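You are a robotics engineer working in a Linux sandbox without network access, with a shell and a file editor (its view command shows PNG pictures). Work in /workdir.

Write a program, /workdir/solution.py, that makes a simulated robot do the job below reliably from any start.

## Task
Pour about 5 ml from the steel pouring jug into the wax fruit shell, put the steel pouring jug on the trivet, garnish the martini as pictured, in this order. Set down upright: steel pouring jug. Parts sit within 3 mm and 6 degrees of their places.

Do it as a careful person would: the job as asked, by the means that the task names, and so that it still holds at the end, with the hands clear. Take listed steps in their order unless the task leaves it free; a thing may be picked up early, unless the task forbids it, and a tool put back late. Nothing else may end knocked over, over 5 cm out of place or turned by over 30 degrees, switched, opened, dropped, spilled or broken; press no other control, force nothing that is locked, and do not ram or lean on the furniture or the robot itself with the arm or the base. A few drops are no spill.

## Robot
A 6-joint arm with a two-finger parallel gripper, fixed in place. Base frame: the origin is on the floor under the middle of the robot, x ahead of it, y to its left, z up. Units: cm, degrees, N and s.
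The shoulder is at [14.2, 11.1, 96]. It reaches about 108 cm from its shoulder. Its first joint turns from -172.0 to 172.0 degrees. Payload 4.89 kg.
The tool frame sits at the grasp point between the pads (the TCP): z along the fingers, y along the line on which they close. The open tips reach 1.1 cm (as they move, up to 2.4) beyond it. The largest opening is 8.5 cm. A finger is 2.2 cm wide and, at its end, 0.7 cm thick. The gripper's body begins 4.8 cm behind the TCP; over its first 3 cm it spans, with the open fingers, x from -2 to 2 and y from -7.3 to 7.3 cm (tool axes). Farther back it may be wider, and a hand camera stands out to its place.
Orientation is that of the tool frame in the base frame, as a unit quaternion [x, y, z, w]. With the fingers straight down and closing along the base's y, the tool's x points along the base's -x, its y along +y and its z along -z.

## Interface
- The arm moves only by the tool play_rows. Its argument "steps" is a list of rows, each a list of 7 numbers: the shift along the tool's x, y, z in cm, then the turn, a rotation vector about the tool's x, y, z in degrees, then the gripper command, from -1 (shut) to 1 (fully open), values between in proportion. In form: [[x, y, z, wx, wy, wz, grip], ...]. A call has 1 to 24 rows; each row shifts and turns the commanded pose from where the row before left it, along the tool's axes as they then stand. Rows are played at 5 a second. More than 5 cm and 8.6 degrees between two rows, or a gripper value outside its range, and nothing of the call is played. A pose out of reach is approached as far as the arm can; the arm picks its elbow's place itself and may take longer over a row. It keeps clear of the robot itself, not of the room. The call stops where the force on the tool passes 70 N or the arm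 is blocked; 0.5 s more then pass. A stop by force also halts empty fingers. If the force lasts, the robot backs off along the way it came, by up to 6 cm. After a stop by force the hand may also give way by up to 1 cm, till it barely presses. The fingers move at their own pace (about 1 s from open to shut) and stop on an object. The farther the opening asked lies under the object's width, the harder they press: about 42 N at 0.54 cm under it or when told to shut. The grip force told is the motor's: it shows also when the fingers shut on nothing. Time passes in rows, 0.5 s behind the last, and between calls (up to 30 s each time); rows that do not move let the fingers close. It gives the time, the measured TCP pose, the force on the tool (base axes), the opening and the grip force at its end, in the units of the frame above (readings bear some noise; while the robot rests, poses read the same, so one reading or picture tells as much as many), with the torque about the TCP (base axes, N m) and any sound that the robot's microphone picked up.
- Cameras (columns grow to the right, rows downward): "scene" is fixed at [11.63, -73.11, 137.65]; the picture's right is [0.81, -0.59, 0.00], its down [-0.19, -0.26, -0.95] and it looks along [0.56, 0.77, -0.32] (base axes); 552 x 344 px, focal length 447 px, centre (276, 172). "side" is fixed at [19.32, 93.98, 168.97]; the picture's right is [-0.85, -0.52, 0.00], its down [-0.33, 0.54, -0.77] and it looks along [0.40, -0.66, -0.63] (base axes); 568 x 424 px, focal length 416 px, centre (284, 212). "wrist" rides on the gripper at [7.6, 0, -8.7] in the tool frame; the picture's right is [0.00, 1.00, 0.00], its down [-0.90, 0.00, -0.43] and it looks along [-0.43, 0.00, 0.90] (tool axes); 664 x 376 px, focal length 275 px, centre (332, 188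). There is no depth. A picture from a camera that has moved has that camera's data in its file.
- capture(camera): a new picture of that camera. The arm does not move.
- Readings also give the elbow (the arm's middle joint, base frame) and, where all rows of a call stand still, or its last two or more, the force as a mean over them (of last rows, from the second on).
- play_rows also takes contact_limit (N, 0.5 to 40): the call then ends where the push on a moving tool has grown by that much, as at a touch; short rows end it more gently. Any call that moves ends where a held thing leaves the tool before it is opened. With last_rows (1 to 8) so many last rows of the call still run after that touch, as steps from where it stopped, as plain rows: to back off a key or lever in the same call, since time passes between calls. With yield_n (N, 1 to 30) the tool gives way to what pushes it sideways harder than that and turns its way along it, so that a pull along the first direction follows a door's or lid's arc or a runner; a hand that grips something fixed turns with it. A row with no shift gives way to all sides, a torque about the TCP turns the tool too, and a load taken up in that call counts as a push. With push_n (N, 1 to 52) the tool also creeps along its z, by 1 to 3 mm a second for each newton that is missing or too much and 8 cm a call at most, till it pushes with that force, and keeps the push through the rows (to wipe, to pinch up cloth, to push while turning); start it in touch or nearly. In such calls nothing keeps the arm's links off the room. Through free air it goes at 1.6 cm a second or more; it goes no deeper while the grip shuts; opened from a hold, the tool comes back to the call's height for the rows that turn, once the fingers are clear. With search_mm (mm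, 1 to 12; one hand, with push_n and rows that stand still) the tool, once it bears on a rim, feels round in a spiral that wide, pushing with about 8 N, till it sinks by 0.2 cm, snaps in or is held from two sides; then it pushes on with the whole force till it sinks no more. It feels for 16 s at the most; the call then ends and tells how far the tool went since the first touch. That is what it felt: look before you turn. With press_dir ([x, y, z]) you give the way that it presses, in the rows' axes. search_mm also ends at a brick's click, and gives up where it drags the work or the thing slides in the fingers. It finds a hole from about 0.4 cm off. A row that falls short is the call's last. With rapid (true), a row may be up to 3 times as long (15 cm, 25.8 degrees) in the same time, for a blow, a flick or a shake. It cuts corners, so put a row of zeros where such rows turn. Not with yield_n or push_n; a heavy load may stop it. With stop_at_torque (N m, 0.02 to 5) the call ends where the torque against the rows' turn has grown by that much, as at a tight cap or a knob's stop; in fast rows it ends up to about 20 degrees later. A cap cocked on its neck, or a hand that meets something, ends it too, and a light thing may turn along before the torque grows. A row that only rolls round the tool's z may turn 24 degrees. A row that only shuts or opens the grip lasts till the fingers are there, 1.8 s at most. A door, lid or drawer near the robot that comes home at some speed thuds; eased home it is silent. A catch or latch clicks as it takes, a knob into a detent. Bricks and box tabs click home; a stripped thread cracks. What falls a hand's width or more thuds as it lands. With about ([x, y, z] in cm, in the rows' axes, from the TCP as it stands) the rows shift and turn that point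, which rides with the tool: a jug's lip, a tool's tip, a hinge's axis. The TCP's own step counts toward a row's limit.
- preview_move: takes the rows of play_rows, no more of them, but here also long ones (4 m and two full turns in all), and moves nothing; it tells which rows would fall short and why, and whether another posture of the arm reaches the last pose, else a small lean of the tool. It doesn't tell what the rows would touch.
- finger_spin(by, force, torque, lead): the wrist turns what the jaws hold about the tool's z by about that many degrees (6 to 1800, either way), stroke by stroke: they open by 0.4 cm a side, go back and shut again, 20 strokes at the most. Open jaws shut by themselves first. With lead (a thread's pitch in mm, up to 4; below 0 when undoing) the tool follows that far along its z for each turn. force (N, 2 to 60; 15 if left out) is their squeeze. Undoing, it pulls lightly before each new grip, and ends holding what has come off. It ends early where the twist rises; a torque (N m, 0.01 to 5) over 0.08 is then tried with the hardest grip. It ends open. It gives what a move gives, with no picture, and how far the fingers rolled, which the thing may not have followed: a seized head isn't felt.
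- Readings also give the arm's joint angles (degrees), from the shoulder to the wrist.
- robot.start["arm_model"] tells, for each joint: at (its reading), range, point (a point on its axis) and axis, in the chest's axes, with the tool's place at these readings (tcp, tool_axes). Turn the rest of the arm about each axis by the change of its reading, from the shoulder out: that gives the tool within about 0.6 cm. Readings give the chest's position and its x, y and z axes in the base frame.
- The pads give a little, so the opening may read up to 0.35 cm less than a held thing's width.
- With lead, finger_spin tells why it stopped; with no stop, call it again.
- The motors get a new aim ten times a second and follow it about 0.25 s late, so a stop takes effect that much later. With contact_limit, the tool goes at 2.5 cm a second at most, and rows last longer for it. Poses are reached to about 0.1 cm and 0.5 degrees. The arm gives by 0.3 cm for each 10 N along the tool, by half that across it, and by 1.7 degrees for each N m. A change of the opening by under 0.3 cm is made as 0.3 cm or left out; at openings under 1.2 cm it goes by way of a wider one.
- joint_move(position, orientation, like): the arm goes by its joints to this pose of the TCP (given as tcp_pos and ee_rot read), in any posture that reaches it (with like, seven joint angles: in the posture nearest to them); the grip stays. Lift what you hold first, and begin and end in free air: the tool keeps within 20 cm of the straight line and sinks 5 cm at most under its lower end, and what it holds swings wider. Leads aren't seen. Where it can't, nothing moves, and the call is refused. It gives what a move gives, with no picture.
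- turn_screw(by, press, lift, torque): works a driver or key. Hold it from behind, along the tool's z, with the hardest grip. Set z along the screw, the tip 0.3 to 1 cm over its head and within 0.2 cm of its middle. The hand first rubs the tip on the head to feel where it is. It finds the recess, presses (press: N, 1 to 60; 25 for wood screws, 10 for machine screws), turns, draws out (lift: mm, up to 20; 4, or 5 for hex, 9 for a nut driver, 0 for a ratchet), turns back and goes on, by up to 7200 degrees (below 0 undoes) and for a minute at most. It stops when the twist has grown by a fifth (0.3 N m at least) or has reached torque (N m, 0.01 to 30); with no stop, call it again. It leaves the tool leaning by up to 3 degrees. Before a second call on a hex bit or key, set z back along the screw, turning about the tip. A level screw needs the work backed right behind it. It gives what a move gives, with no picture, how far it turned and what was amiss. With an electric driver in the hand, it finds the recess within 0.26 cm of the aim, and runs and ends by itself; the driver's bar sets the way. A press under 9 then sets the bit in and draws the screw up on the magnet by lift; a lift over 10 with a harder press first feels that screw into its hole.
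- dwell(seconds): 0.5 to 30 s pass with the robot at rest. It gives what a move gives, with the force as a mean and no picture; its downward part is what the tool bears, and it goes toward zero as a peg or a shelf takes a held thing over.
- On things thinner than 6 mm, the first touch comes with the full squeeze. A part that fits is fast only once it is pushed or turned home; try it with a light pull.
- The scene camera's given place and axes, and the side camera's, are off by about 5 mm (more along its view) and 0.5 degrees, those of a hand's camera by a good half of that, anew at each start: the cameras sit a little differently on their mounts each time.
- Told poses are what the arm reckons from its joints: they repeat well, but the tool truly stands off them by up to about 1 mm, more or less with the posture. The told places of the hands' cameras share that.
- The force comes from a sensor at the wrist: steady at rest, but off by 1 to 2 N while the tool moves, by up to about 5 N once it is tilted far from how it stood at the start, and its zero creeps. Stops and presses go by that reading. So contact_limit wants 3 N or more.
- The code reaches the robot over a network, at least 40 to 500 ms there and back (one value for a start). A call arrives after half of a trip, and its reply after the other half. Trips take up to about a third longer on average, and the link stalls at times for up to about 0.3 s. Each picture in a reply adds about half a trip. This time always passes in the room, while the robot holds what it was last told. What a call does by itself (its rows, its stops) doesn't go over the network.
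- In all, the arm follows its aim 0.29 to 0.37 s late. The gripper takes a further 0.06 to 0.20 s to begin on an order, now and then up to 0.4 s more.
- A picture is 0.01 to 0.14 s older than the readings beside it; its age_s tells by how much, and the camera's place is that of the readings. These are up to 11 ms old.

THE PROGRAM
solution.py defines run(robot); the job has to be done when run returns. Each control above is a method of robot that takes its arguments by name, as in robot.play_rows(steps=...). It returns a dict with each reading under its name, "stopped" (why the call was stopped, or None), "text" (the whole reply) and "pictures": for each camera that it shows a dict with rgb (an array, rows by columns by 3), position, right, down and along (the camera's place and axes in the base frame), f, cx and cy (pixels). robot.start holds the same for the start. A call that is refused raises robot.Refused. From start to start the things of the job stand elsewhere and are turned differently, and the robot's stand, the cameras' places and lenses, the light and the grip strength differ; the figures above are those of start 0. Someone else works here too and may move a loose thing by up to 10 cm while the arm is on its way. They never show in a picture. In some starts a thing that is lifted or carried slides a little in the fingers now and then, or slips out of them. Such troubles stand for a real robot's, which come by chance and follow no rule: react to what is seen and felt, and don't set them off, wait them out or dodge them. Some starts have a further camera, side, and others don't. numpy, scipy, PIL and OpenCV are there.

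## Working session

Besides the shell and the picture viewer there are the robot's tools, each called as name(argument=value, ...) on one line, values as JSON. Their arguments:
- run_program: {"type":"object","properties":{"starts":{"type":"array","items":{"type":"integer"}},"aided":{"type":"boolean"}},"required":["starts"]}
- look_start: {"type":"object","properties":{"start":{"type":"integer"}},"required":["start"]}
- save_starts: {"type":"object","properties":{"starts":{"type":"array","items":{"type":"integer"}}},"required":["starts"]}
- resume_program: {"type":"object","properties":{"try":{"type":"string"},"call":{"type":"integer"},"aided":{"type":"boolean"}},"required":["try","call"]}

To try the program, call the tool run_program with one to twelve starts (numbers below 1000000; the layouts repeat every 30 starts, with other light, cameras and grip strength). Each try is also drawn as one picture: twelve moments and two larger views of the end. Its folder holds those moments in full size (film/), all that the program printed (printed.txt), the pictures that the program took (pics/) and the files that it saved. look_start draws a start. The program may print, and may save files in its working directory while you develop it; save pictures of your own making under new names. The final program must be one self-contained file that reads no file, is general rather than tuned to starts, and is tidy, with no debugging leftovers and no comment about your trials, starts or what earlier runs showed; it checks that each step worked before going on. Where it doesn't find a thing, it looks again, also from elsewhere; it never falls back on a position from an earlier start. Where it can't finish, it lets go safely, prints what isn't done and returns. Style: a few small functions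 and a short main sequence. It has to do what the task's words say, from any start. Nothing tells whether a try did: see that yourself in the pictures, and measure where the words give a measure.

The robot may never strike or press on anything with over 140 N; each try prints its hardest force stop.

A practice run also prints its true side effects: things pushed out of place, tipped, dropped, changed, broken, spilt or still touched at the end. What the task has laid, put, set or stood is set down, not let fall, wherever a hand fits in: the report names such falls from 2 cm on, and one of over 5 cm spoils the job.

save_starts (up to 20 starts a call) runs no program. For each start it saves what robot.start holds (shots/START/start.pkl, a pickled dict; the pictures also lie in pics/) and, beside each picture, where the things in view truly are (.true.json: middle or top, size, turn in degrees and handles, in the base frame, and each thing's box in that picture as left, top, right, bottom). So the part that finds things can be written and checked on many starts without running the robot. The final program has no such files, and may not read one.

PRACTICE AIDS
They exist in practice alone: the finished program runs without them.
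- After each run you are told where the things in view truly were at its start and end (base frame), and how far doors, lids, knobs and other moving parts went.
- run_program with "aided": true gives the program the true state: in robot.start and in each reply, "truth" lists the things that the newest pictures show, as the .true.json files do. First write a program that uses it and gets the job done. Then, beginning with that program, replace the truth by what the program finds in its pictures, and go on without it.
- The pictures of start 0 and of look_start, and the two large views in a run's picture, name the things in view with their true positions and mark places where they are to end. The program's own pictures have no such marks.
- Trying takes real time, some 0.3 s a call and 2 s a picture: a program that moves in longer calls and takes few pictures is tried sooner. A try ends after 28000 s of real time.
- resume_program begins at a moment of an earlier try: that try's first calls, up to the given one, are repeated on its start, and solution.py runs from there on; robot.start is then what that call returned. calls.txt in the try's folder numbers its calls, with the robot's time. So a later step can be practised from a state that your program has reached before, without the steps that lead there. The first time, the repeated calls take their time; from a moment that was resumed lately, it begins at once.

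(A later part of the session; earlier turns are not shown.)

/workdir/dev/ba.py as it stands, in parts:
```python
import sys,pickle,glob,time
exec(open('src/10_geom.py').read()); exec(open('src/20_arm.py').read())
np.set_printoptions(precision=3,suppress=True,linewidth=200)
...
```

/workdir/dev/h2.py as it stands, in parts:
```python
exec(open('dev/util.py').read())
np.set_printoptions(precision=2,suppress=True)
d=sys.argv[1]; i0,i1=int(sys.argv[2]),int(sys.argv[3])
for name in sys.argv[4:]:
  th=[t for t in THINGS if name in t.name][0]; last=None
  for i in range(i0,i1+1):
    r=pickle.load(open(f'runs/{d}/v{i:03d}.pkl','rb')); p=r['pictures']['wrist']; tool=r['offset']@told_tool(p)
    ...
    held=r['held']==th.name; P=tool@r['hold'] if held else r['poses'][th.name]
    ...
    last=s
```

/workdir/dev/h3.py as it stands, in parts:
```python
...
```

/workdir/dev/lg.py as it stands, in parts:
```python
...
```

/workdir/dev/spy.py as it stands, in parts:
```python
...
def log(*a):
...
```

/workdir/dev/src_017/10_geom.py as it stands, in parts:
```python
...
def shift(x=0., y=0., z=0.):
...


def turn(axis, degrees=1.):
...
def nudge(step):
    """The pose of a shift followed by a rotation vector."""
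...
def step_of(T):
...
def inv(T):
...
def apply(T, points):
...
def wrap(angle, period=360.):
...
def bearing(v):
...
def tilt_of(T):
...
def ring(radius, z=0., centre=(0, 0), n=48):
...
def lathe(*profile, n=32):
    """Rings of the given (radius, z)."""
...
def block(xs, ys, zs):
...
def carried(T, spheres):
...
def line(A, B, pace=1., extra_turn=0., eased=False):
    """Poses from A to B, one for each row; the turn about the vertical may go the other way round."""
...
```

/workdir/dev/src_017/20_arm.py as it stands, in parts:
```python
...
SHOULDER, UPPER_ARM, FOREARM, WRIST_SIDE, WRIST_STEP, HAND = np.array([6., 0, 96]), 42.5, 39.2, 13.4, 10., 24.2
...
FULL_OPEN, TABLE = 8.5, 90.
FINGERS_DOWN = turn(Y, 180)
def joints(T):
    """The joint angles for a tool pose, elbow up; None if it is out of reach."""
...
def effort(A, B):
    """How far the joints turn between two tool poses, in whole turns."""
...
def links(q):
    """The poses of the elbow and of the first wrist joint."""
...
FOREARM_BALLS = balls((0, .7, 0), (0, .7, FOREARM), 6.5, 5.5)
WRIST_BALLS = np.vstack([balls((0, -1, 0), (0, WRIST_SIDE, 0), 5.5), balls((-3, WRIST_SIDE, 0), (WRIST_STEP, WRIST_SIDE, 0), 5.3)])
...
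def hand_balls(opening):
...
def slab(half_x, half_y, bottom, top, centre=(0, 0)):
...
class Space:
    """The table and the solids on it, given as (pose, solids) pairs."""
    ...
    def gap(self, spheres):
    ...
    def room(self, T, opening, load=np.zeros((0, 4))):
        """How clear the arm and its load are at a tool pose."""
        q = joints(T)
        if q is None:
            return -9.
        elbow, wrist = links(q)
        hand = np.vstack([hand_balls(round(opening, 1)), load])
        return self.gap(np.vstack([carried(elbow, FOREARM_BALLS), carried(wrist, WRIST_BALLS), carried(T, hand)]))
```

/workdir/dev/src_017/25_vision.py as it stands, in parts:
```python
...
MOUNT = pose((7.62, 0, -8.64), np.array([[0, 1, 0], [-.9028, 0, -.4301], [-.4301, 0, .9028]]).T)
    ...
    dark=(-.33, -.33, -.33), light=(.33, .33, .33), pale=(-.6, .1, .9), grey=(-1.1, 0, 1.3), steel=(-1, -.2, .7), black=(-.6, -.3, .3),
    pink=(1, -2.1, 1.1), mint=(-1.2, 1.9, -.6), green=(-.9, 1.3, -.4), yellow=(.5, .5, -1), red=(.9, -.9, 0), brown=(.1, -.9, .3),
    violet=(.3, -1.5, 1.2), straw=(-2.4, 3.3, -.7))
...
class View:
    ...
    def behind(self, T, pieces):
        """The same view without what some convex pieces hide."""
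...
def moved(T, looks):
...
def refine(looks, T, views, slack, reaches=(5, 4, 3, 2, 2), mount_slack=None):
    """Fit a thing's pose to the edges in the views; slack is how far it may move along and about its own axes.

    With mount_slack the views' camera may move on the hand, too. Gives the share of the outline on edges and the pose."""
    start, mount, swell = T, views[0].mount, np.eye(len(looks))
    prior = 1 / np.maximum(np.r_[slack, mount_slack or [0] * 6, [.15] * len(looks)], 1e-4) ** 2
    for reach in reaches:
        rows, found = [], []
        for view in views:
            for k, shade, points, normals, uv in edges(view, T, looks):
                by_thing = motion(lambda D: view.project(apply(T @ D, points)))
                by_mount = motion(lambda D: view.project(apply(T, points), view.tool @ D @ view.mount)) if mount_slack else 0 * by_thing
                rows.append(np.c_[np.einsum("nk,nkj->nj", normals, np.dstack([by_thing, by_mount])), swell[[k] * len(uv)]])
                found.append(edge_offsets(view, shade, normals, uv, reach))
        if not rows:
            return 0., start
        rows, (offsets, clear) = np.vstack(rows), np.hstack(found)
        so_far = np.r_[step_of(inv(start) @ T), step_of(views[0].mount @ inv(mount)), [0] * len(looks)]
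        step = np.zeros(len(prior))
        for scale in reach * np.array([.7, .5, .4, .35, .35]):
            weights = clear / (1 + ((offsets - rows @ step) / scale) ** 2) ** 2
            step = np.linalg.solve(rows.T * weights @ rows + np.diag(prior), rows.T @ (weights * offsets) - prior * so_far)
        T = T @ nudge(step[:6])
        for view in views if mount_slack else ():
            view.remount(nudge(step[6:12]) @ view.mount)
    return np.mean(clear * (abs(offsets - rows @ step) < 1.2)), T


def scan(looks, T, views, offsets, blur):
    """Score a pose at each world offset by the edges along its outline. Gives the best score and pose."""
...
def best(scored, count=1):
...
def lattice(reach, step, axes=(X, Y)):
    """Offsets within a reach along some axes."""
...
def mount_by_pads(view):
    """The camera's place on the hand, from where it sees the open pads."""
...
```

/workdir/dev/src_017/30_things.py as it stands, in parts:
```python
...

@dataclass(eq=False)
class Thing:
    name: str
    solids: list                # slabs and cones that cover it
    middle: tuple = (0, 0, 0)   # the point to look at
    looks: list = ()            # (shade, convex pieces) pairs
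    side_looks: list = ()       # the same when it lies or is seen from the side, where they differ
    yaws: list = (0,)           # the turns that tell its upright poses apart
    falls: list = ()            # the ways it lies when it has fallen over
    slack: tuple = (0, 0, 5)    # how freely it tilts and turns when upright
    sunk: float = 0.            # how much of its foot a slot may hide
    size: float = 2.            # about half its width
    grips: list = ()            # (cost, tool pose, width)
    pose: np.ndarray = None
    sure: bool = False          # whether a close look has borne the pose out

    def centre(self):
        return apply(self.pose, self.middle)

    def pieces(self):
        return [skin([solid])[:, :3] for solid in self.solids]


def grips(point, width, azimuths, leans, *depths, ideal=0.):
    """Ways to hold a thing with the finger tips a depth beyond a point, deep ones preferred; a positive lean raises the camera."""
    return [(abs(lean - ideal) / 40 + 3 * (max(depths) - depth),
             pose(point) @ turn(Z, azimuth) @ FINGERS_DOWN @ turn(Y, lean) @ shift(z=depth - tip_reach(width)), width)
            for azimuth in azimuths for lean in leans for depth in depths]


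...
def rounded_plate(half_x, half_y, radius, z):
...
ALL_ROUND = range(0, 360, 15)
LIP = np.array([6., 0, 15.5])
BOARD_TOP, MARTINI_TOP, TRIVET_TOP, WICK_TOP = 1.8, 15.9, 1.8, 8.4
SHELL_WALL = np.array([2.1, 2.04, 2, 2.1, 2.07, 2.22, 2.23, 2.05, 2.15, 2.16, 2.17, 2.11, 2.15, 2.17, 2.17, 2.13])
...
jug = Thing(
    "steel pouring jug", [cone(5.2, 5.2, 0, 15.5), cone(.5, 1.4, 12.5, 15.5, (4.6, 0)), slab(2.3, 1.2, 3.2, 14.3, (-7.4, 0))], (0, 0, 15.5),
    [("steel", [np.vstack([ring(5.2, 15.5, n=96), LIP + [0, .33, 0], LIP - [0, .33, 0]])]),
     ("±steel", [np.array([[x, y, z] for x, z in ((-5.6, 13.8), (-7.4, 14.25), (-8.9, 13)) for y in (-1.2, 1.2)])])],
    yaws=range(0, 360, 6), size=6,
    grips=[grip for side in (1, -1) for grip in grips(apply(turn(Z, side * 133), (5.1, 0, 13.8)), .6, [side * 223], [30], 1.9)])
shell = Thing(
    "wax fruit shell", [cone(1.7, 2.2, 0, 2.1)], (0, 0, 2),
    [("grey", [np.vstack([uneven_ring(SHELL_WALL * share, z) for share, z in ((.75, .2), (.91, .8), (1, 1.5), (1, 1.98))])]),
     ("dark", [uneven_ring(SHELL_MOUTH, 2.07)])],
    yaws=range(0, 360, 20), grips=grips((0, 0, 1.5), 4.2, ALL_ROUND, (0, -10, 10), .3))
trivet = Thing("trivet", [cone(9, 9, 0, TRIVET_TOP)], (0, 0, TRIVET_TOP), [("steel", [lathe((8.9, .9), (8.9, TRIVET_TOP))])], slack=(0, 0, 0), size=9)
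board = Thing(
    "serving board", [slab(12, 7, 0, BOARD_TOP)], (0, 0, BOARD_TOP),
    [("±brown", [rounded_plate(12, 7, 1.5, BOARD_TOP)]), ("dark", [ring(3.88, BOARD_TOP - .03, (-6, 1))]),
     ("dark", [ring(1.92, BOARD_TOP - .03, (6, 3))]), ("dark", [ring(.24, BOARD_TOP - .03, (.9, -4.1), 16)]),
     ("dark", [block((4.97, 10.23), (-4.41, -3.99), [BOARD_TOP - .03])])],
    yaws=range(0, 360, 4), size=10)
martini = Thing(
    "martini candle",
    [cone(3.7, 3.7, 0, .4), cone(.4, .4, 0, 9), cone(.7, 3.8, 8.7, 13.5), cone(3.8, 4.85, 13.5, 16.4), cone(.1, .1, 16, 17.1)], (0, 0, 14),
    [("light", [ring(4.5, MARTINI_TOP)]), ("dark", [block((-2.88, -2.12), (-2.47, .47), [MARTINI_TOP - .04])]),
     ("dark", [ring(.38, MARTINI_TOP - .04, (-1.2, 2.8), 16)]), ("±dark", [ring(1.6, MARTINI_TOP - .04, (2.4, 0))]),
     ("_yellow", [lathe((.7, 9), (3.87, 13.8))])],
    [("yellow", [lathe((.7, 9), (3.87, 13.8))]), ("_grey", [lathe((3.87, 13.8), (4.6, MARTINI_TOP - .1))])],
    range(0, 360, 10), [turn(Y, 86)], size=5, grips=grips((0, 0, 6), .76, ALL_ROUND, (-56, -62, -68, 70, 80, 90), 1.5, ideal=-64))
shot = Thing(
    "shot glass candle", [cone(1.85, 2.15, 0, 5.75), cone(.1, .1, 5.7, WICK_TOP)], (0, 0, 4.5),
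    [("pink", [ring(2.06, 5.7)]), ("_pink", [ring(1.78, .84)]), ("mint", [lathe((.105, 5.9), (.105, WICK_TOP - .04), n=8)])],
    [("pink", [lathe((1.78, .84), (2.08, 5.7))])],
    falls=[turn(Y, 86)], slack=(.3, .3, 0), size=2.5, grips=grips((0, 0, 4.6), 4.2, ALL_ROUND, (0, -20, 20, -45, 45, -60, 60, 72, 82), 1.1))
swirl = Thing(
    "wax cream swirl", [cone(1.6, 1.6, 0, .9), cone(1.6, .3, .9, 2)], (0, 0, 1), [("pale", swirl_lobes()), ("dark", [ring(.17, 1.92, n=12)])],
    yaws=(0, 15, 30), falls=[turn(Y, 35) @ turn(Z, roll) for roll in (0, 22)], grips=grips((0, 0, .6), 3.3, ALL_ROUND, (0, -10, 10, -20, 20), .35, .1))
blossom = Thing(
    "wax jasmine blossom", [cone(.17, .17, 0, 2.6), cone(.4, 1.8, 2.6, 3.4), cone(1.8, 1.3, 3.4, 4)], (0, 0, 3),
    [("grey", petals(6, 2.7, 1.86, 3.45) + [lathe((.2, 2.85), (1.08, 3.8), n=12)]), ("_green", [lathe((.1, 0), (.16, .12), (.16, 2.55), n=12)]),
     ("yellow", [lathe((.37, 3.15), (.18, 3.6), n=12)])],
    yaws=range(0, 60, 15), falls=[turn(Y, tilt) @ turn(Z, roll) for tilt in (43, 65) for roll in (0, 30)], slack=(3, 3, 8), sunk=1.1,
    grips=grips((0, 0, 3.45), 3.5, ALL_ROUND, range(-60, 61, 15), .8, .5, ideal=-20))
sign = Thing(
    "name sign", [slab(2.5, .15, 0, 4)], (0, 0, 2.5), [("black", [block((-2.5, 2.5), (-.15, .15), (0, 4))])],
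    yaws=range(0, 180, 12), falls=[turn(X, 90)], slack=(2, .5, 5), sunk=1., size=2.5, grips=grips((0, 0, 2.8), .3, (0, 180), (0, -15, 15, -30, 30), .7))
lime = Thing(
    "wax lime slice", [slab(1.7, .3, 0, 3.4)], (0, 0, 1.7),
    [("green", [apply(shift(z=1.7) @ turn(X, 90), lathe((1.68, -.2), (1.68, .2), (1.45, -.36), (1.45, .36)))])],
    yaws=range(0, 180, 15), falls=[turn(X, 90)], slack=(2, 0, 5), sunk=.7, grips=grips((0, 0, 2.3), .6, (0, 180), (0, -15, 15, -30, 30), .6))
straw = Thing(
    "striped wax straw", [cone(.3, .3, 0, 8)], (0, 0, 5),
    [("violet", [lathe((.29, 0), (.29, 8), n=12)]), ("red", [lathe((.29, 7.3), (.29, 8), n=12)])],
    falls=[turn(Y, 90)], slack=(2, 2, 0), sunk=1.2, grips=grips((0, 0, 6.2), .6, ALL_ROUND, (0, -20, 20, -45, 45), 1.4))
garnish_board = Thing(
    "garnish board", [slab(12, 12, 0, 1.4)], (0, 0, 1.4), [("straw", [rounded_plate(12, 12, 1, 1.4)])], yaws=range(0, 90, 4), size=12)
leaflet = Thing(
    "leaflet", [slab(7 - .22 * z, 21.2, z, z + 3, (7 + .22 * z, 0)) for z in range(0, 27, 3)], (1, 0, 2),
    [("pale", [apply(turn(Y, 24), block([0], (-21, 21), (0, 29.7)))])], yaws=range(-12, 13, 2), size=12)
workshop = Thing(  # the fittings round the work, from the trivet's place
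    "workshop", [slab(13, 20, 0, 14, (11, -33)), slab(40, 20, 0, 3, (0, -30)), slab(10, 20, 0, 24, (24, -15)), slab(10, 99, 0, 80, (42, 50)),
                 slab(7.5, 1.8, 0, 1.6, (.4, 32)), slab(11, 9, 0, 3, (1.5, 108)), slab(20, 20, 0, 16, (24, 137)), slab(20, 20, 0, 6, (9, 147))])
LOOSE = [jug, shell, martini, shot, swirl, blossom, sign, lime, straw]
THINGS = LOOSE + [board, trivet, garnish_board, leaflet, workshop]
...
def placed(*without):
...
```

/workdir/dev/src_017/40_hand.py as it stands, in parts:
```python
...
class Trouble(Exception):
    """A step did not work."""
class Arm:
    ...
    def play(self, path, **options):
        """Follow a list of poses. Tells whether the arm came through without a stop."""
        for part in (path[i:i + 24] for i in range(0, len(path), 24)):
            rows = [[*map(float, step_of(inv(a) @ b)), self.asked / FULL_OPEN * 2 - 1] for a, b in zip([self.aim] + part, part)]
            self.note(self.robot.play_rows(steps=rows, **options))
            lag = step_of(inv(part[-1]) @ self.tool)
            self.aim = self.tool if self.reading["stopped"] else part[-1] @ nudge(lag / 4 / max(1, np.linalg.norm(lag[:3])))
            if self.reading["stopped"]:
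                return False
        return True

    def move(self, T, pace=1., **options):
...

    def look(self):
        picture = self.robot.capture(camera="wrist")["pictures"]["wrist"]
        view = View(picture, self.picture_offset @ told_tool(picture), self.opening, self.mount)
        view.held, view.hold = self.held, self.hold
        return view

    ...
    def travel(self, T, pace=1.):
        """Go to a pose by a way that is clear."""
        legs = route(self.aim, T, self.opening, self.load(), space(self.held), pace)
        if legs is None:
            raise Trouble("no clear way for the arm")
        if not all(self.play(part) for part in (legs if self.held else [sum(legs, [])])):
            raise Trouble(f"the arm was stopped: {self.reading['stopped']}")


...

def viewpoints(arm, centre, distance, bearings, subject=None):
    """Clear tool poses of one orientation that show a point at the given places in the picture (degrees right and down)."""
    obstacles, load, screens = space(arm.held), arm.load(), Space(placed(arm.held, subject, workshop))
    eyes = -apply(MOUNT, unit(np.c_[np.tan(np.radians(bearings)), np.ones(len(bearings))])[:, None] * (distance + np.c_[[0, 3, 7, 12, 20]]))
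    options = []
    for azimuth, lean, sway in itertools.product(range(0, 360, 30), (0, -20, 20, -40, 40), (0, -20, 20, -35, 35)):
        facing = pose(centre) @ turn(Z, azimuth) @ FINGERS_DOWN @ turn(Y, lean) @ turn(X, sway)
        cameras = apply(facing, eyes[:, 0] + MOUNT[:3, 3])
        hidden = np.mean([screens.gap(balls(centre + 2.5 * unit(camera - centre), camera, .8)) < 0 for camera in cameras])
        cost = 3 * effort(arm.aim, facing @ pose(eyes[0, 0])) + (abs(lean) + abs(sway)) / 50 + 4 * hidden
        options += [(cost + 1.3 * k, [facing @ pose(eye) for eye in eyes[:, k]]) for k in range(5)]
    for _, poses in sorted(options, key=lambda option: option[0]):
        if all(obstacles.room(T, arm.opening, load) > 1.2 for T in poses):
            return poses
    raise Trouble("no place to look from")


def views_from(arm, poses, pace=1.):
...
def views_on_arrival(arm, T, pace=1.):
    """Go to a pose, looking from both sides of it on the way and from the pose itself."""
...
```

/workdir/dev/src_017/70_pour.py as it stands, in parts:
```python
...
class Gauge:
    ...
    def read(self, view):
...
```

```bash
cd /workdir && python dev/h2.py 017_start5 153 186 martini | cut -c1-110; python dev/lg.py 017_start5 660 1010 | grep -v pecks | cut -c1-130; python dev/h3.py 017_start5 017_start12 017_start4 017_start0 | cut -c1-1500
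```

```text
153 martini   true [62.2, 75.2, 99.9] yaw -81 tilt 0 | err [-0.1   0.11 -0.02] tilt 0.0 yaw -2.4
154 martini   true [62.2, 75.2, 99.9] yaw -81 tilt 0 | err [ 0.07 -0.02  0.05] tilt 0.0 yaw -2.3
156 martini H true [62.2, 75.4, 102.4] yaw -81 tilt 0 | err [-0.2   0.01  0.23] tilt 0.0 yaw -2.3
157 martini H true [53.3, 34.9, 105.2] yaw -100 tilt 0 | err [-0.15  0.13  0.62] tilt 0.0 yaw -2.9
158 martini H true [55.3, 40.7, 102.0] yaw -101 tilt 0 | err [-0.19  0.15  0.66] tilt 0.3 yaw -2.0
159 martini   true [46.8, 84.8, 94.3] yaw 30 tilt 86 | err [15.27 -9.46  6.42] tilt 0.1 yaw -113.2
165 martini   true [46.8, 84.8, 94.3] yaw 30 tilt 86 | err [0.13 0.23 0.38] tilt 88.1 yaw 94.3
168 martini   true [46.8, 84.8, 94.3] yaw 30 tilt 86 | err [ 0.1   0.74 -0.28] tilt 84.1 yaw 89.1
170 martini H true [46.9, 84.9, 96.8] yaw 26 tilt 88 | err [-0.08  0.22 -0.08] tilt 83.2 yaw 92.6
171 martini H true [61.4, 38.0, 104.9] yaw -12 tilt 37 | err [-0.15  2.07  0.94] tilt 0.0 yaw -30.9
172 martini H true [55.3, 38.7, 101.6] yaw -12 tilt 37 | err [-0.11  2.11  0.93] tilt 0.0 yaw -30.8
173 martini   true [48.0, 84.9, 94.2] yaw -167 tilt 86 | err [-0.97  0.22  1.07] tilt 81.7 yaw -82.3
179 martini   true [48.0, 84.9, 94.2] yaw -167 tilt 86 | err [-0.26  0.09  0.02] tilt 85.6 yaw -88.0
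182 martini   true [48.0, 84.9, 94.2] yaw -167 tilt 86 | err [-0.3   0.09  0.09] tilt 86.5 yaw -88.5
183 martini H true [48.0, 84.8, 96.6] yaw -166 tilt 87 | err [-0.08  0.33 -0.01] tilt 86.3 yaw -87.3
184 martini H true [61.0, 43.1, 105.5] yaw -161 tilt 7 | err [ 0.01 -0.15  0.36] tilt 0.0 yaw -32.9
185 martini H true [49.5, 39.8, 105.5] yaw -161 tilt 7 | err [ 0.04 -0.2   0.41] tilt 0.0 yaw -32.9
186 martini H true [55.5, 40.5, 102.1] yaw -161 tilt 7 | err [ 0.1  -0.19  0.44] tilt 0.0 yaw -32.9
669 v153 c320 inspect martini .53 [.17 -.13 .06] .00
669 v153 c320 plan martini .57 [.2 -.76 -6.42 -40.33 -52.56 -67.12] [.76 0.]
685 v155 c326 refit martini .42 [-.21 -.2 .32 0. 0. -.07] 2
691 v155 c328 gripped martini [-.09 .03 -.13 .06 .07 -.06] .76 26.10 [1.5 -.9 1.6]
692 v155 c329 lifted .76 26.10 [.8 -.2 -1.3]
704 v158 c336 refit board .50 [.02 .17 -.11 0. -0. .31] 2
706 v158 c338 lowered martini [0. 0.] left .77 [-.03 -.02] [.6 -.2 .7] [.03 .11 .06]
773 v158 c393 PRINT the martini does not go in
796 v161 c405 inspect martini .13 [-.77 1. .18] .00
803 v164 c411 sweep martini [.6 44.86 90.07 94.87] [.59 44.88 90.02 94.89]
816 v167 c417 inspect martini .68 [.27 .69 -1.25] 84.06
816 v167 c417 plan martini 10.20 [.56 .56 -6.42 24.3 -58.65 40.43] [.76 60.]
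823 v169 c422 refit martini .60 [-.02 .15 -.32 -1.37 -1.32 0.] 2
828 v169 c424 gripped martini [.03 -.09 .05 .25 -.15 .13] .76 26.20 [1.6 -.4 3.4]
829 v169 c425 lifted .76 25.20 [.5 -.4 -1.1]
853 v172 c436 refit board .48 [.34 .28 .03 -0. -0. -.96] 2
855 v172 c438 lowered martini [0. 0.] left 1.45 [-.02 -.01] [-.2 -1.6 -1.5] [-.05 .06 .06]
918 v172 c493 PRINT the martini does not go in
951 v175 c507 inspect martini .33 [-.18 -.5 -.73] 82.58
961 v178 c513 sweep martini [.7 45.91 90.11 94.64] [.66 45.93 90.1 94.64]
974 v181 c519 inspect martini .67 [-.07 -.02 .22] 86.54
974 v181 c519 plan martini 11.86 [.4 .68 -6.42 32.34 -56.01 53.82] [.76 270.]
978 v182 c522 refit martini .85 [.28 -.3 .07 -.33 -.52 0.] 1
983 v182 c524 gripped martini [-.03 -.01 .09 0. .17 -.1] .76 25.90 [.9 .1 4.2]
984 v182 c525 lifted .76 25.40 [.5 -.4 -1.8]
1001 v186 c535 refit board .57 [-.1 -.33 -.02 -0. -0. -2.72] 3
1004 v186 c537 lowered martini [0. 0.] left .84 [.08 0.] [-1.2 1.8 3.2] [-.47 -.18 -.1]

017_start5 | 106 pour [108 [ 0.1 -0.   0.7] tilt 65/68] [115 [ 0.2 -0.   0.8] tilt 74/78] [123 [ 0.3 -0.1  1. ] tilt 77/81] [128 [ 0.4 -0.1  1. ] tilt 78/83] [141 [ 0.6 -0.   1.1] tilt 9/0] | 156 mart [157 [ 0.3 -0.1  0.2] tilt 0/0] | 170 mart [171 [-0.4  0.1  2.3] tilt 37/0] | 183 mart [184 [-0.1 -0.   0.2] tilt 7/0] | 193 glas | 207 crea | 224 jasm | 238 name [240 [0.2 0.  0.3] tilt 1/0] | 247 name | 255 name | 264 name | 273 name | 282 name
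017_start12 | 065 pour [086 [0.5 0.1 0.4] tilt 6/0] | 096 crea [097 [-0.2  0.  -0. ] tilt 2/0] | 104 mart | 114 mart | 124 mart | 132 glas | 137 glas | 142 glas | 149 crea | 160 jasm | 170 jasm | 180 jasm | 194 name | 205 name | 219 wax | 230 wax | 241 wax | 252 wax | 263 wax | 274 wax | 285 wax | 296 wax | 307 wax | 318 lime [319 [-0.2 -0.1  0.1] tilt 0/0] | 327 lime | 336 lime
017_start4 | 038 pour [040 [0.2 0.  0.1] tilt 67/68] | 066 glas | 072 mart | 081 mart [083 [-0.  -0.1 -0.2] tilt 1/0] | 098 glas | 107 glas | 120 crea | 133 jasm | 146 name | 155 name | 165 name | 174 name | 182 name | 189 name | 195 name | 203 name | 218 name | 226 wax | 234 wax | 242 wax | 251 lime | 260 lime | 269 lime
017_start0 | 032 pour [052 [0.1 0.  0.1] tilt 80/80] | 064 mart | 073 mart | 084 mart | 098 glas | 130 crea | 143 jasm | 157 name | 165 name | 175 name | 183 wax | 193 wax | 203 wax | 212 lime | 221 lime | 230 lime | 239 frui | 248 frui | 257 frui
```

```bash
cd /workdir && python - <<'E'
import re
def sub(f,a,b,n=1):
    s=open(f).read(); assert s.count(a)>=1,(f,a); open(f,'w').write(s.replace(a,b) if n==0 else s.replace(a,b,n))
# ---- arm
sub('src/20_arm.py','''        """How clear the arm and its load are at a tool pose."""
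        q = joints(T)
        if q is None:
            return -9.
        elbow, wrist = links(q)
        hand = np.vstack([hand_balls(round(opening, 1)), load])
        return self.gap(np.vstack([carried(elbow, FOREARM_BALLS), carried(wrist, WRIST_BALLS), carried(T, hand)]))''',
'''        """How clear the arm and its load are at a tool pose, of the solids and of the robot itself."""
        q = joints(T)
        if q is None:
            return -9.
        elbow, wrist = links(q)
        hand = carried(T, np.vstack([hand_balls(round(opening, 1)), load]))
        x, y, z = apply(inv(elbow), hand[:, :3]).T
        from_forearm = (np.sqrt(x ** 2 + y ** 2 + (z - z.clip(0, FOREARM)) ** 2) - hand[:, 3]).min() - 5.5
        from_mast = apply(elbow, WRIST_SIDE * Y)[0] + 12
        return min(from_forearm, from_mast, self.gap(np.vstack([carried(elbow, FOREARM_BALLS), carried(wrist, WRIST_BALLS), hand])))''')
# ---- vision
sub('src/25_vision.py','pink=(1, -2.1, 1.1)','pink=(1.6, -3.4, 1.8)')
sub('src/25_vision.py','return np.mean(clear * (abs(offsets - rows @ step) < 1.2)), T','return np.sum(clear * (abs(offsets - rows @ step) < 1.2)) / (len(clear) + 15), T')
# ---- things
f='src/30_things.py'
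sub(f,'''    side_looks: list = ()       # the same when it lies or is seen from the side, where they differ
''','''    side_looks: list = ()       # the same when it lies or is seen from the side, where they differ
    held_looks: list = ()       # the same when it is in the hand
''')
sub(f,'''    pose: np.ndarray = None
    sure: bool = False          # whether a close look has borne the pose out

''','''    seat: "Seat" = None         # where it belongs
    seated: bool = False
    place: np.ndarray = None    # its pose in the room or, once seated, on its base
    sure: bool = False          # whether a close look has borne the pose out

    @property
    def pose(self):
        return self.seat.base.pose @ self.place if self.seated else self.place

    @pose.setter
    def pose(self, T):
        self.place = inv(self.seat.base.pose) @ T if self.seated else T

    def mark_seated(self, seated):
        T, self.seated = self.pose, seated
        self.pose = T

''')
sub(f,'''def grips(''','''@dataclass
class Seat:
    base: Thing
    mouth: np.ndarray       # a thing's pose on the base as it begins to enter
    depth: float
    period: int = 15        # the turn after which it sits the same
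    askew: float = 0.       # the cost of setting it down at other turns; 0 if it doesn't go in then

    def pose(self, yaw=0., height=0.):
        """The thing's pose at a height over its seat."""
        return self.base.pose @ self.mouth @ turn(Z, yaw) @ shift(z=height - self.depth)

    def yaws(self):
        misses = {yaw: abs(wrap(yaw, self.period)) for yaw in ALL_ROUND}
        return [(self.askew * (miss > 0) * (1 + miss / 90), yaw) for yaw, miss in misses.items() if self.askew or not miss]


def grips(''')
sub(f,'BOARD_TOP, MARTINI_TOP, TRIVET_TOP, WICK_TOP = 1.8, 15.9, 1.8, 8.4','BOARD_TOP, GARNISH_TOP, MARTINI_TOP, TRIVET_TOP, WICK_TOP = 1.8, 1.4, 15.9, 1.8, 8.4\nJUG_RIM = "steel", [np.vstack([ring(5.2, 15.5, n=96), LIP + [0, .33, 0], LIP - [0, .33, 0]])]\nMARTINI_FOOT = "±light", [lathe((3.7, 0), (3.7, .25), n=64)]')
sub(f,'''    [("steel", [np.vstack([ring(5.2, 15.5, n=96), LIP + [0, .33, 0], LIP - [0, .33, 0]])]),
     ("±steel", [np.array([[x, y, z] for x, z in ((-5.6, 13.8), (-7.4, 14.25), (-8.9, 13)) for y in (-1.2, 1.2)])])],
    yaws=range(0, 360, 6), size=6,''','''    [JUG_RIM, ("±steel", [np.array([[x, y, z] for x, z in ((-5.6, 13.8), (-7.4, 14.25), (-8.9, 13)) for y in (-1.2, 1.2)])])],
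    held_looks=[JUG_RIM, ("yellow", [ring(4.95, .9)])], yaws=range(0, 360, 6), size=6,''')
sub(f,'''    [("±brown", [rounded_plate(12, 7, 1.5, BOARD_TOP)]), ("dark", [ring(3.88, BOARD_TOP - .03, (-6, 1))]),
     ("dark", [ring(1.92, BOARD_TOP - .03, (6, 3))]), ("dark", [ring(.24, BOARD_TOP - .03, (.9, -4.1), 16)]),
     ("dark", [block((4.97, 10.23), (-4.41, -3.99), [BOARD_TOP - .03])])],''',
'''    [("±brown", [rounded_plate(12, 7, 1.5, BOARD_TOP - .07)]), ("dark", [ring(.24, BOARD_TOP - .09, (.82, -4.03), 16)]),
     ("dark", [block((4.88, 10.14), (-4.4, -3.98), [BOARD_TOP - .09])])],''')
sub(f,'''    range(0, 360, 10), [turn(Y, 86)], size=5,''','''    [MARTINI_FOOT], range(0, 360, 10), [turn(Y, 86)], size=5,''')
sub(f,'("_pink", [ring(1.78, .84)])','("_pink", [lathe((1.78, .84), (2.04, 5.4))])')
sub(f,'ALL_ROUND, (0, -20, 20, -45, 45), 1.4))','ALL_ROUND, (0, -20, -45, 15), 1.4, ideal=-15))')
sub(f,'''[slab(12, 12, 0, 1.4)], (0, 0, 1.4), [("straw", [rounded_plate(12, 12, 1, 1.4)])], yaws''','''[slab(12, 12, 0, GARNISH_TOP)], (0, 0, GARNISH_TOP), [("straw", [rounded_plate(12, 12, 1, GARNISH_TOP)])],
    yaws''')
sub(f,'''LOOSE = [''','''
jug.seat = Seat(trivet, shift(z=TRIVET_TOP), 0)
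martini.seat = Seat(board, shift(-6, 1, BOARD_TOP), .5, 360, 3)
shot.seat = Seat(board, shift(6, 3, BOARD_TOP), .7)
swirl.seat = Seat(shot, shift(z=WICK_TOP), 2.8)
blossom.seat = Seat(board, shift(.82, -4.03, BOARD_TOP), 1.2, 60, .3)
sign.seat = Seat(board, shift(7.51, -4.19, BOARD_TOP), 1., 180)
straw.seat = Seat(martini, shift(-1.2, 2.8, MARTINI_TOP), 1.9)
lime.seat = Seat(martini, shift(-2.5, -1, MARTINI_TOP) @ turn(Z, 90), .7, 180)
shell.seat = Seat(martini, shift(2.4, 0, MARTINI_TOP), .5, 360, .2)
GARNISH = [martini, shot, swirl, blossom, sign, straw, lime, shell]
LOOSE = [''')
sub(f,'LOOSE = [jug, shell, martini, shot, swirl, blossom, sign, lime, straw]','LOOSE = [jug, *GARNISH]')
s=open(f).read()+'''

def rested(thing, T):
    """A pose of a thing, raised or lowered onto what it would rest on there."""
    if tilt_of(T) > 15:
        lowest = apply(T, np.vstack(thing.pieces()))[:, 2].min()
        return shift(z=np.clip(lowest, TABLE - .2, TABLE + BOARD_TOP) - lowest) @ T
    level, foot = TABLE, np.array([[T[0, 3], T[1, 3], TABLE + .5, 0]])
    for base, top in ((garnish_board, GARNISH_TOP - thing.sunk), (board, BOARD_TOP), (trivet, TRIVET_TOP)) if thing.seat else ():
        if base.pose is not None and Space([(base.pose, base.solids)], 0).gap(foot) == 0:
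            level = TABLE + top
    if thing.seat and thing.seat.base.pose is not None and np.linalg.norm((thing.seat.pose() - T)[:2, 3]) < 1.2:
        level = thing.seat.pose()[2, 3]
    return shift(z=level - T[2, 3]) @ T
'''
open(f,'w').write(s)
# ---- hand
f='src/40_hand.py'
sub(f,'''            lag = step_of(inv(part[-1]) @ self.tool)
            self.aim = self.tool if self.reading["stopped"] else part[-1] @ nudge(lag / 4 / max(1, np.linalg.norm(lag[:3])))
            if self.reading["stopped"]:
                return False
''','''            if self.reading["stopped"] or "out of reach" in self.reading["text"]:
                self.aim = self.tool
                return False
            lag = step_of(inv(part[-1]) @ self.tool)
            self.aim = part[-1] @ nudge(lag / 4 / max(1, np.linalg.norm(lag[:3])))
''')
sub(f,'''raise Trouble(f"the arm was stopped: {self.reading['stopped']}")''','''raise Trouble("the arm was held up on its way")''')
sub(f,'def viewpoints(arm, centre, distance, bearings, subject=None):','def viewpoints(arm, centre, distance, bearings, subject=None, azimuths=range(0, 360, 30)):')
sub(f,'itertools.product(range(0, 360, 30), (0, -20','itertools.product(azimuths, (0, -20')
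E
cat > src/50_find.py <<'E'


# ---------------------------------------------------------------- finding things

CLOSE, WIDE = ((-26, -7), (0, -21), (26, -7)), ((-20, -14), (0, -4), (20, -14))
LEAST_SUPPORT = .33
ROW = {jug: 18, shell: 35, board: 55, garnish_board: 82}    # about how far along the table from the trivet to search first


def ways_to_rest(thing):
    """Upright and fallen: the looks, the turns, the axes along which it may be off and the slack in height, tilt and turn."""
    upright = thing.looks, [turn(Z, yaw) for yaw in thing.yaws], (X, Y), (0, *thing.slack)
    turns = [turn(Z, heading) @ fall for fall in thing.falls for heading in range(0, 360, 15)]
    return [upright] + [(thing.side_looks or thing.looks, turns, (X, Y, Z), (.4, 6, 6, 8 * (len(thing.falls) > 1)))] * bool(turns)


def unhidden(views, thing, T):
    """The views without what hides a thing at a pose: other things in front of it, and the slot it stands in."""
    centre = apply(T, thing.middle)
    for view in views:
        depth, view = apply(inv(view.camera), centre)[2] + (thing.size > 8) * 30, copy.copy(view)
        view.floor = T[2, 3] + max(thing.sunk, thing.seat.depth * (T[2, 3] > TABLE + 5)) + .15 if thing.sunk and tilt_of(T) < 15 else 0.
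        for other in LOOSE:
            P = view.tool @ view.hold if other is view.held else other.pose
            if other is not thing and P is not None:
                pieces = [(piece, apply(inv(view.camera) @ P, piece)[:, 2]) for piece in other.pieces() if apply(P, piece)[:, 2].max() > centre[2]]
                view = view.behind(P, [piece for piece, depths in pieces if depths.min() > .5 and depths.mean() < depth])
        yield view


def fit(thing, centre, views, step):
    """The support and the pose of the best fit of a thing near a point, in any of its ways to rest."""
    found = []
    for fallen, (looks, turns, axes, slack) in enumerate(ways_to_rest(thing)):
        poses = [rested(thing, pose(centre) @ R @ inv(pose(thing.middle))) for R in turns]
        shown, offsets = list(unhidden(views, thing, poses[0])), lattice(step * (3.1 if fallen else 6.1), step, axes)
        for _, T in best([scan(looks, T, shown, offsets, 3) for T in poses], 3):
            support, T = refine(looks, rested(thing, T), shown, [.4, .4, *slack], (7, 5, 4, 3, 2, 2))
            found.append((support * (1 if not fallen else .95 if tilt_of(T) > 15 else .7), T))
    return best(found)[0]


def refit(thing, views, turning=True):
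    """The corrected pose of a thing that should not have moved."""
    looks, _, axes, slack = ways_to_rest(thing)[-1 if tilt_of(thing.pose) > 15 else 0]
    if thing.side_looks and apply(inv(thing.pose), views[-1].camera[:3, 3])[2] < thing.middle[2] + 3:
        looks, turning = thing.side_looks, len(axes) > 2
    views = list(unhidden(views, thing, thing.pose))
    guess = scan(looks, thing.pose, views, lattice(.46, .15, axes), 2)[1]
    support, T = refine(looks, guess, views, np.multiply([.5, .5, *slack], [.4] * 3 + [.4 * turning] * 3))
    log("refit", thing.name, support, step_of(inv(thing.pose) @ T), len(views))
    if support < LEAST_SUPPORT * .7:
        thing.sure = False
        raise Trouble(f"the {thing.name} is not where it was")
    return T


def sweep(thing, views, middle, reach, count=5):
    """The supports and poses of the likeliest finds of a thing round a point, on the table or on a board."""
    step, blur = (.4, 2) if thing.size < 4 else (.7, 3) if thing.size < 8 else (1, 4)
    offsets = np.vstack([lattice(7, step) + height * Z for height in ((.2, 1.4) if thing in GARNISH else (0,))])
    found, kept, others = [], [], Space(placed(thing, board, garnish_board, trivet), 0)
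    for looks, turns, _, _ in ways_to_rest(thing):
        poses = [R @ inv(pose(thing.middle)) for R in turns[::2 if len(turns) < 30 else 3]]
        poses = [shift(z=TABLE - apply(T, np.vstack(thing.pieces()))[:, 2].min()) @ T for T in poses]
        for place in middle * [1, 1, 0] + lattice(reach, 9.8):
            found += best([scan(looks, pose(place) @ T, views, offsets, blur) for T in poses], 2)
    for _, T in best(found, len(found)):
        centre = apply(T, thing.middle)
        new = all(np.linalg.norm(centre - apply(P, thing.middle)) > 2.5 for _, P in kept)
        if new and len(kept) < count and others.gap(np.r_[centre, 0][None]) > .5:
            kept.append(fit(thing, centre, views, max(.39, step * .8)))
    log("sweep", thing.name, *[np.r_[s, apply(T, thing.middle)] for s, T in best(kept, 2)])
    return [(support, T) for support, T in best(kept, count) if support > LEAST_SUPPORT]


def inspect(arm, thing, T):
    """Look closely at a pose where a thing may be, and take its true one if it is there. Gives the views then."""
    centre, distance = apply(T, thing.middle), 11 + 2.1 * thing.size
    views = views_from(arm, viewpoints(arm, centre, distance, CLOSE, thing))
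    support, found = fit(thing, centre, views, distance / 45)
    log("inspect", thing.name, support, found[:3, 3] - T[:3, 3], tilt_of(found))
    thing.sure = support > LEAST_SUPPORT
    if thing.sure:
        thing.pose = found
        return views


def along_table(y):
    return apply(trivet.pose, (-21, y, 0))


def locate(arm, thing):
    """Get a close fix on a thing, searching round its last place and then the whole work area if need be. Gives the close views."""
    last = along_table(ROW.get(thing, ROW[garnish_board])) if thing.pose is None else np.r_[thing.centre()[:2], TABLE]
    views = thing.pose is not None and inspect(arm, thing, thing.pose)
    row = sorted(map(along_table, range(0, 120, 22)), key=lambda spot: np.linalg.norm(spot - last))
    spots = iter([last, *(last + lattice(11, 11)[[0, 4, 1, 3]]), *row])
    while not views:
        spot = next(spots, None)
        if spot is None:
            raise Trouble(f"the {thing.name} was not found")
        wide = views_from(arm, viewpoints(arm, spot, 26 + 2 * thing.size, WIDE))
        for _, T in sweep(thing, wide, spot, 15, 4)[:2]:
            views = views or inspect(arm, thing, T)
    return views


def spot(thing, views, middle, reach):
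    """Take the best find of a thing in some views, if there is a good one."""
    thing.pose = next((T for _, T in sweep(thing, views, middle, reach)), thing.pose)


def remount(arm, views, mount):
    arm.mount = mount
    for view in views:
        view.remount(mount)


def set_by_pads(arm, views):
    remount(arm, views, nudge(np.median([step_of(mount_by_pads(view) @ inv(MOUNT)) for view in views], 0)) @ MOUNT)


def calibrate(arm):
    """Find how the camera is turned on the hand, from views of the serving board from three sides."""
    locate(arm, board)
    views = [view for azimuth in (330, 90, 210)
             for view in views_from(arm, viewpoints(arm, board.centre(), 24, CLOSE[::2], board, (azimuth, azimuth + 30)))]
    views = list(unhidden(views, board, board.pose))
    support, board.pose = refine(board.looks, board.pose, views, [.3, .3, 0, 0, 0, 2], (6, 4, 3, 3, 2, 2, 2), [.003] * 3 + [.5] * 3)
    log("calibrated", support, step_of(views[0].mount @ inv(MOUNT)))
    if support < LEAST_SUPPORT * 1.4:
        raise Trouble(f"the {board.name} is not where it was")
    arm.mount = views[0].mount


def find_trivet(arm):
    """Find the trivet at the right end of the table, and with it the fittings round the work. Gives the views."""
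    views = []
    for x, y in (52, -18), (52, -34), (58, -4), (58, -46):
        views += views_from(arm, [shift(x, y, 127) @ FINGERS_DOWN @ turn(Y, -10)])
        set_by_pads(arm, views)
        for support, T in sweep(trivet, views, np.array([76, -28, 0]), 30)[:1] if len(views) > 1 else ():
            if support > .6:
                trivet.pose, workshop.pose, leaflet.pose = T, T, T @ shift(-4, 63)
                return views
    raise Trouble(f"the {trivet.name} was not found")


def survey(arm):
    """Find everything, from far and then from nearer."""
    views = find_trivet(arm)[:1] + [views_from(arm, viewpoints(arm, along_table(y), 46, [(0, -10)]))[0] for y in (15, 42, 68, 94)]
    set_by_pads(arm, views)
    spot(leaflet, views, leaflet.centre(), 10)
    for thing in jug, garnish_board, board, shell:
        spot(thing, views, along_table(ROW[thing]), 15)
    if garnish_board.pose is None:
        locate(arm, garnish_board)
    middle = garnish_board.centre()
    views = views[3:] + [view for y in (-5, 9) for view in views_from(arm, viewpoints(arm, middle + y * Y, 36, WIDE[::2]))]
    for thing in martini, shot, lime, straw, sign, swirl, blossom:
        spot(thing, views, middle, 28 if thing is martini else 22)
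    for thing in martini, jug, *(thing for thing in GARNISH if thing.pose is None):
        locate(arm, thing)
E
cat > src/60_place.py <<'E'


# ---------------------------------------------------------------- picking and placing

PADS = shift(z=.5)
PACE = {jug: .7, shell: .5, martini: .7}
PECKS = np.vstack([[0, 0, 0], ring(.16, n=6), ring(.32, n=12), ring(.5, n=16)])


def back_off(thing):
    return shift(z=-max(4., 1.3 * thing.size))


def gap_for(width):
    return width + (1.2 if width > 2 else 1.7)


def access(thing, *without):
    """A measure of how freely the hand gets at a thing by a grip: below 0 if it doesn't."""
    hard, soft = Space(placed(thing)), Space(placed(thing, board, garnish_board, *without), 0)

    def room(T, width):
        poses = T, T @ back_off(thing), shift(z=3) @ T
        if any(hard.room(P, opening) < .08 for P, opening in [(T, width), *((P, gap_for(width)) for P in poses)]):
            return -1.
        return min(soft.room(P, gap_for(width)) for P in poses)
    return room


def plan(arm, thing, seat):
    """The grip on a thing and its turn in a seat that suit the hand best."""
    at_start, at_seat, options = access(thing), access(thing, seat.base), []
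    for cost, grip, width in thing.grips:
        A = thing.pose @ grip
        room = at_start(A, width)
        for yaw_cost, yaw in seat.yaws() if room > 0 else ():
            way = effort(arm.aim, A) + 1.5 * effort(A, seat.pose(yaw) @ grip)
            options.append((cost + yaw_cost + way + 6 * abs(A[2, 1]), room, grip, width, yaw))
    choice, least = None, np.inf
    for cost, room, grip, width, yaw in sorted(options, key=lambda option: option[0]):
        if cost < least:
            room = min(room, at_seat(seat.pose(yaw) @ grip, width), 1.5)
            if room > 0 and cost + 1.5 * (1.5 - room) < least:
                choice, least = (grip, width, yaw), cost + 1.5 * (1.5 - room)
    if choice is None:
        raise Trouble(f"no way to get hold of the {thing.name}")
    log("plan", thing.name, least, step_of(inv(FINGERS_DOWN) @ choice[0]), choice[1:])
    return choice


def pick(arm, thing, grip, width):
    arm.grip(gap_for(width))
    seen = refit(thing, views_on_arrival(arm, thing.pose @ grip @ back_off(thing)))
    if thing is not martini or tilt_of(seen) > 15:
        thing.pose = seen
    if not arm.move(thing.pose @ grip, .4, contact_limit=6):
        arm.move(arm.aim @ back_off(thing), .4)
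        raise Trouble(f"the hand met something on its way to the {thing.name}")
    landing = step_of(inv(thing.pose @ grip) @ arm.tool)
    arm.grip(width - .6)
    log("gripped", thing.name, landing, arm.opening, arm.reading["gripper_force"], arm.reading["force"])
    thing.mark_seated(False)
    arm.held, arm.hold, arm.origin = thing, inv(grip @ nudge(landing * [1, 0, 1, 0, 1, 0])), thing.pose
    if not -.6 < arm.opening - width < .5 or not arm.holds():
        let_go(arm)
        raise Trouble(f"the fingers missed the {thing.name}")
    if not arm.move(shift(z=thing.sunk + 2.5) @ arm.aim, .25):
        raise Trouble(f"the {thing.name} did not come up")
    log("lifted", arm.opening, arm.reading["gripper_force"], arm.reading["force"])
    arm.look()


def from_pads(view):
    """A view in the frame of the pads."""
    view = copy.copy(view)
    view.tool, view.floor = inv(PADS), -99.
    view.remount(view.mount)
    return view


def fit_hold(arm, views):
    """Correct the held thing's pose in the hand: it may have slid along the pads or turned between them."""
    looks, near = moved(inv(PADS) @ arm.hold, arm.held.held_looks or arm.held.looks), [from_pads(view) for view in views]
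    guesses = best([scan(looks, turn(Y, angle), near[-1:], lattice(1.5, .12, (X, Z)), 2) for angle in range(-40, 41, 3)], 3)
    stay, *slid = (refine(looks, T, near, arm.held.play, (7, 5, 4, 3, 2, 2)) for T in [np.eye(4), *(T for _, T in guesses)])
    support, T = best([(stay[0] + .12, stay[1]), *slid])[0]
    log("hold", arm.held.name, stay[0], step_of(stay[1]), *[best(slid)[0][0], step_of(T)] * (T is not stay[1]))
    if support > LEAST_SUPPORT:
        arm.hold = PADS @ T @ inv(PADS) @ arm.hold
        for view in views:
            view.hold = arm.hold


def let_go(arm):
    thing, arm.held = arm.held, None
    thing.pose = arm.tool @ arm.hold
    arm.grip(gap_for(arm.opening))
    arm.move(arm.aim @ back_off(thing), .4)


def lower(arm, T, pace=.02):
    """Creep down to a pose till something bears. Gives the height left."""
    arm.play(line(arm.aim, T, pace), contact_limit=4)
    return arm.tool[2, 3] - T[2, 3]


def feel_for_seat(arm, T, depth):
    """Lower the hand to a pose, trying round it while the held thing lands on the rim of its seat."""
    offsets, stops = list(PECKS), []
    while offsets and arm.holds():
        offset, above = offsets.pop(0), stops[-1][0] + depth + .3 if stops else depth + .8
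        if stops and not arm.move(shift(z=depth + .3) @ arm.aim, .25) or not arm.move(pose(offset + above * Z) @ T, .25):
            break
        stops.append((lower(arm, pose(offset - .4 * Z) @ T, min(.012 + .008 * depth, .025)) - .4, offset))
        log("lowered", arm.held.name, offset[:2], "left", stops[-1][0], (arm.tool - T)[:2, 3], arm.reading["force"], arm.reading["torque"])
        heights = sorted(height for height, _ in stops)
        rim = max([depth, *heights[-2:-1]])
        if stops[-1][0] < rim - .62 * depth or not depth:
            return
        if heights[0] < rim - .62 * depth:
            offsets.insert(0, stops.pop(np.argmin([height for height, _ in stops]))[1])
    raise Trouble(f"the {arm.held.name} does not go in")


def insert(arm, seat, yaw):
    """Carry the held thing to a seat and leave it there."""
    def tool(height):
        return seat.pose(yaw, height) @ inv(arm.hold)
    views = views_on_arrival(arm, tool(seat.depth + 2.5), PACE.get(arm.held, 1.))
    fit_hold(arm, views)
    if seat.depth:
        seat.base.pose = refit(seat.base, views, turning=False)
    feel_for_seat(arm, tool(0), seat.depth)
    arm.look()
    let_go(arm)


def put_back(arm):
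    """Set down what the hand holds where it was taken from."""
    if arm.holds():
        arm.travel(shift(z=arm.held.sunk + 2.5) @ arm.origin @ inv(arm.hold), PACE.get(arm.held, 1.))
        fit_hold(arm, [arm.look()])
        arm.move(shift(z=arm.held.sunk + 1) @ arm.origin @ inv(arm.hold), .25)
        lower(arm, shift(z=-.6) @ arm.origin @ inv(arm.hold))
    if arm.held:
        let_go(arm)


def is_seated(thing, views):
    seat = thing.seat
    thing.mark_seated(False)
    if np.linalg.norm(thing.centre() - apply(seat.pose(), thing.middle)) < 2:
        if seat.depth:
            seat.base.pose = refit(seat.base, views, turning=False)
        D = inv(seat.pose()) @ thing.pose
        miss, askew = np.linalg.norm(apply(D, thing.middle) - thing.middle), abs(wrap(bearing(D[:, 0]), seat.period))
        log("seated", thing.name, apply(D, thing.middle) - thing.middle, tilt_of(D), wrap(bearing(D[:, 0]), seat.period))
        thing.mark_seated(miss < .3 + .3 * (seat.depth or 3) and tilt_of(D) < 9 and (seat.askew < 1 or askew < 3.5))
    return thing.seated


def assemble(arm, thing):
    """Bring a thing to its seat and see that it sits there."""
    if not thing.seat.base.sure:
        locate(arm, thing.seat.base)
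    for tries_left in range(3, -1, -1):
        if is_seated(thing, locate(arm, thing)):
            return
        if tries_left:
            grip, width, yaw = plan(arm, thing, thing.seat)
            pick(arm, thing, grip, width)
            insert(arm, thing.seat, yaw)
    raise Trouble(f"the {thing.name} does not sit right")


def stand_up(arm, thing):
    """Stand a fallen thing on the freest part of the table, where it is easy to take again."""
    if tilt_of(thing.pose) > 15 and locate(arm, thing) and tilt_of(thing.pose) > 15:
        others = Space(placed(thing), 0)
        places = [(others.gap(np.r_[apply(trivet.pose, place + 3 * Z), 0][None]), place) for place in block((-27, -22), range(0, 40, 4), [0])]
        seat = Seat(trivet, pose(best(places)[0][1]), 0)
        grip, width, yaw = plan(arm, thing, seat)
        pick(arm, thing, grip, width)
        insert(arm, seat, yaw)
E
python - <<'E'
def sub(f,a,b):
    s=open(f).read(); assert a in s,(f,a); open(f,'w').write(s.replace(a,b,1))
sub('src/30_things.py','''    sunk: float''','''    play: tuple = (.1, .03, .1, .5, 2, .5)  # how freely it shifts and turns between the pads
    sunk: float''')
sub('src/30_things.py','yaws=range(0, 360, 6), size=6,','yaws=range(0, 360, 6), play=(.15, .05, .1, 1, 1.5, 2), size=6,')
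sub('src/40_hand.py','''    def look(self):''','''    def holds(self):
        return self.held is not None and self.reading["gripper_force"] > 8 and self.opening > max(.1, self.asked + .1)

    def look(self):''')
E
```

```text
(no output)
```

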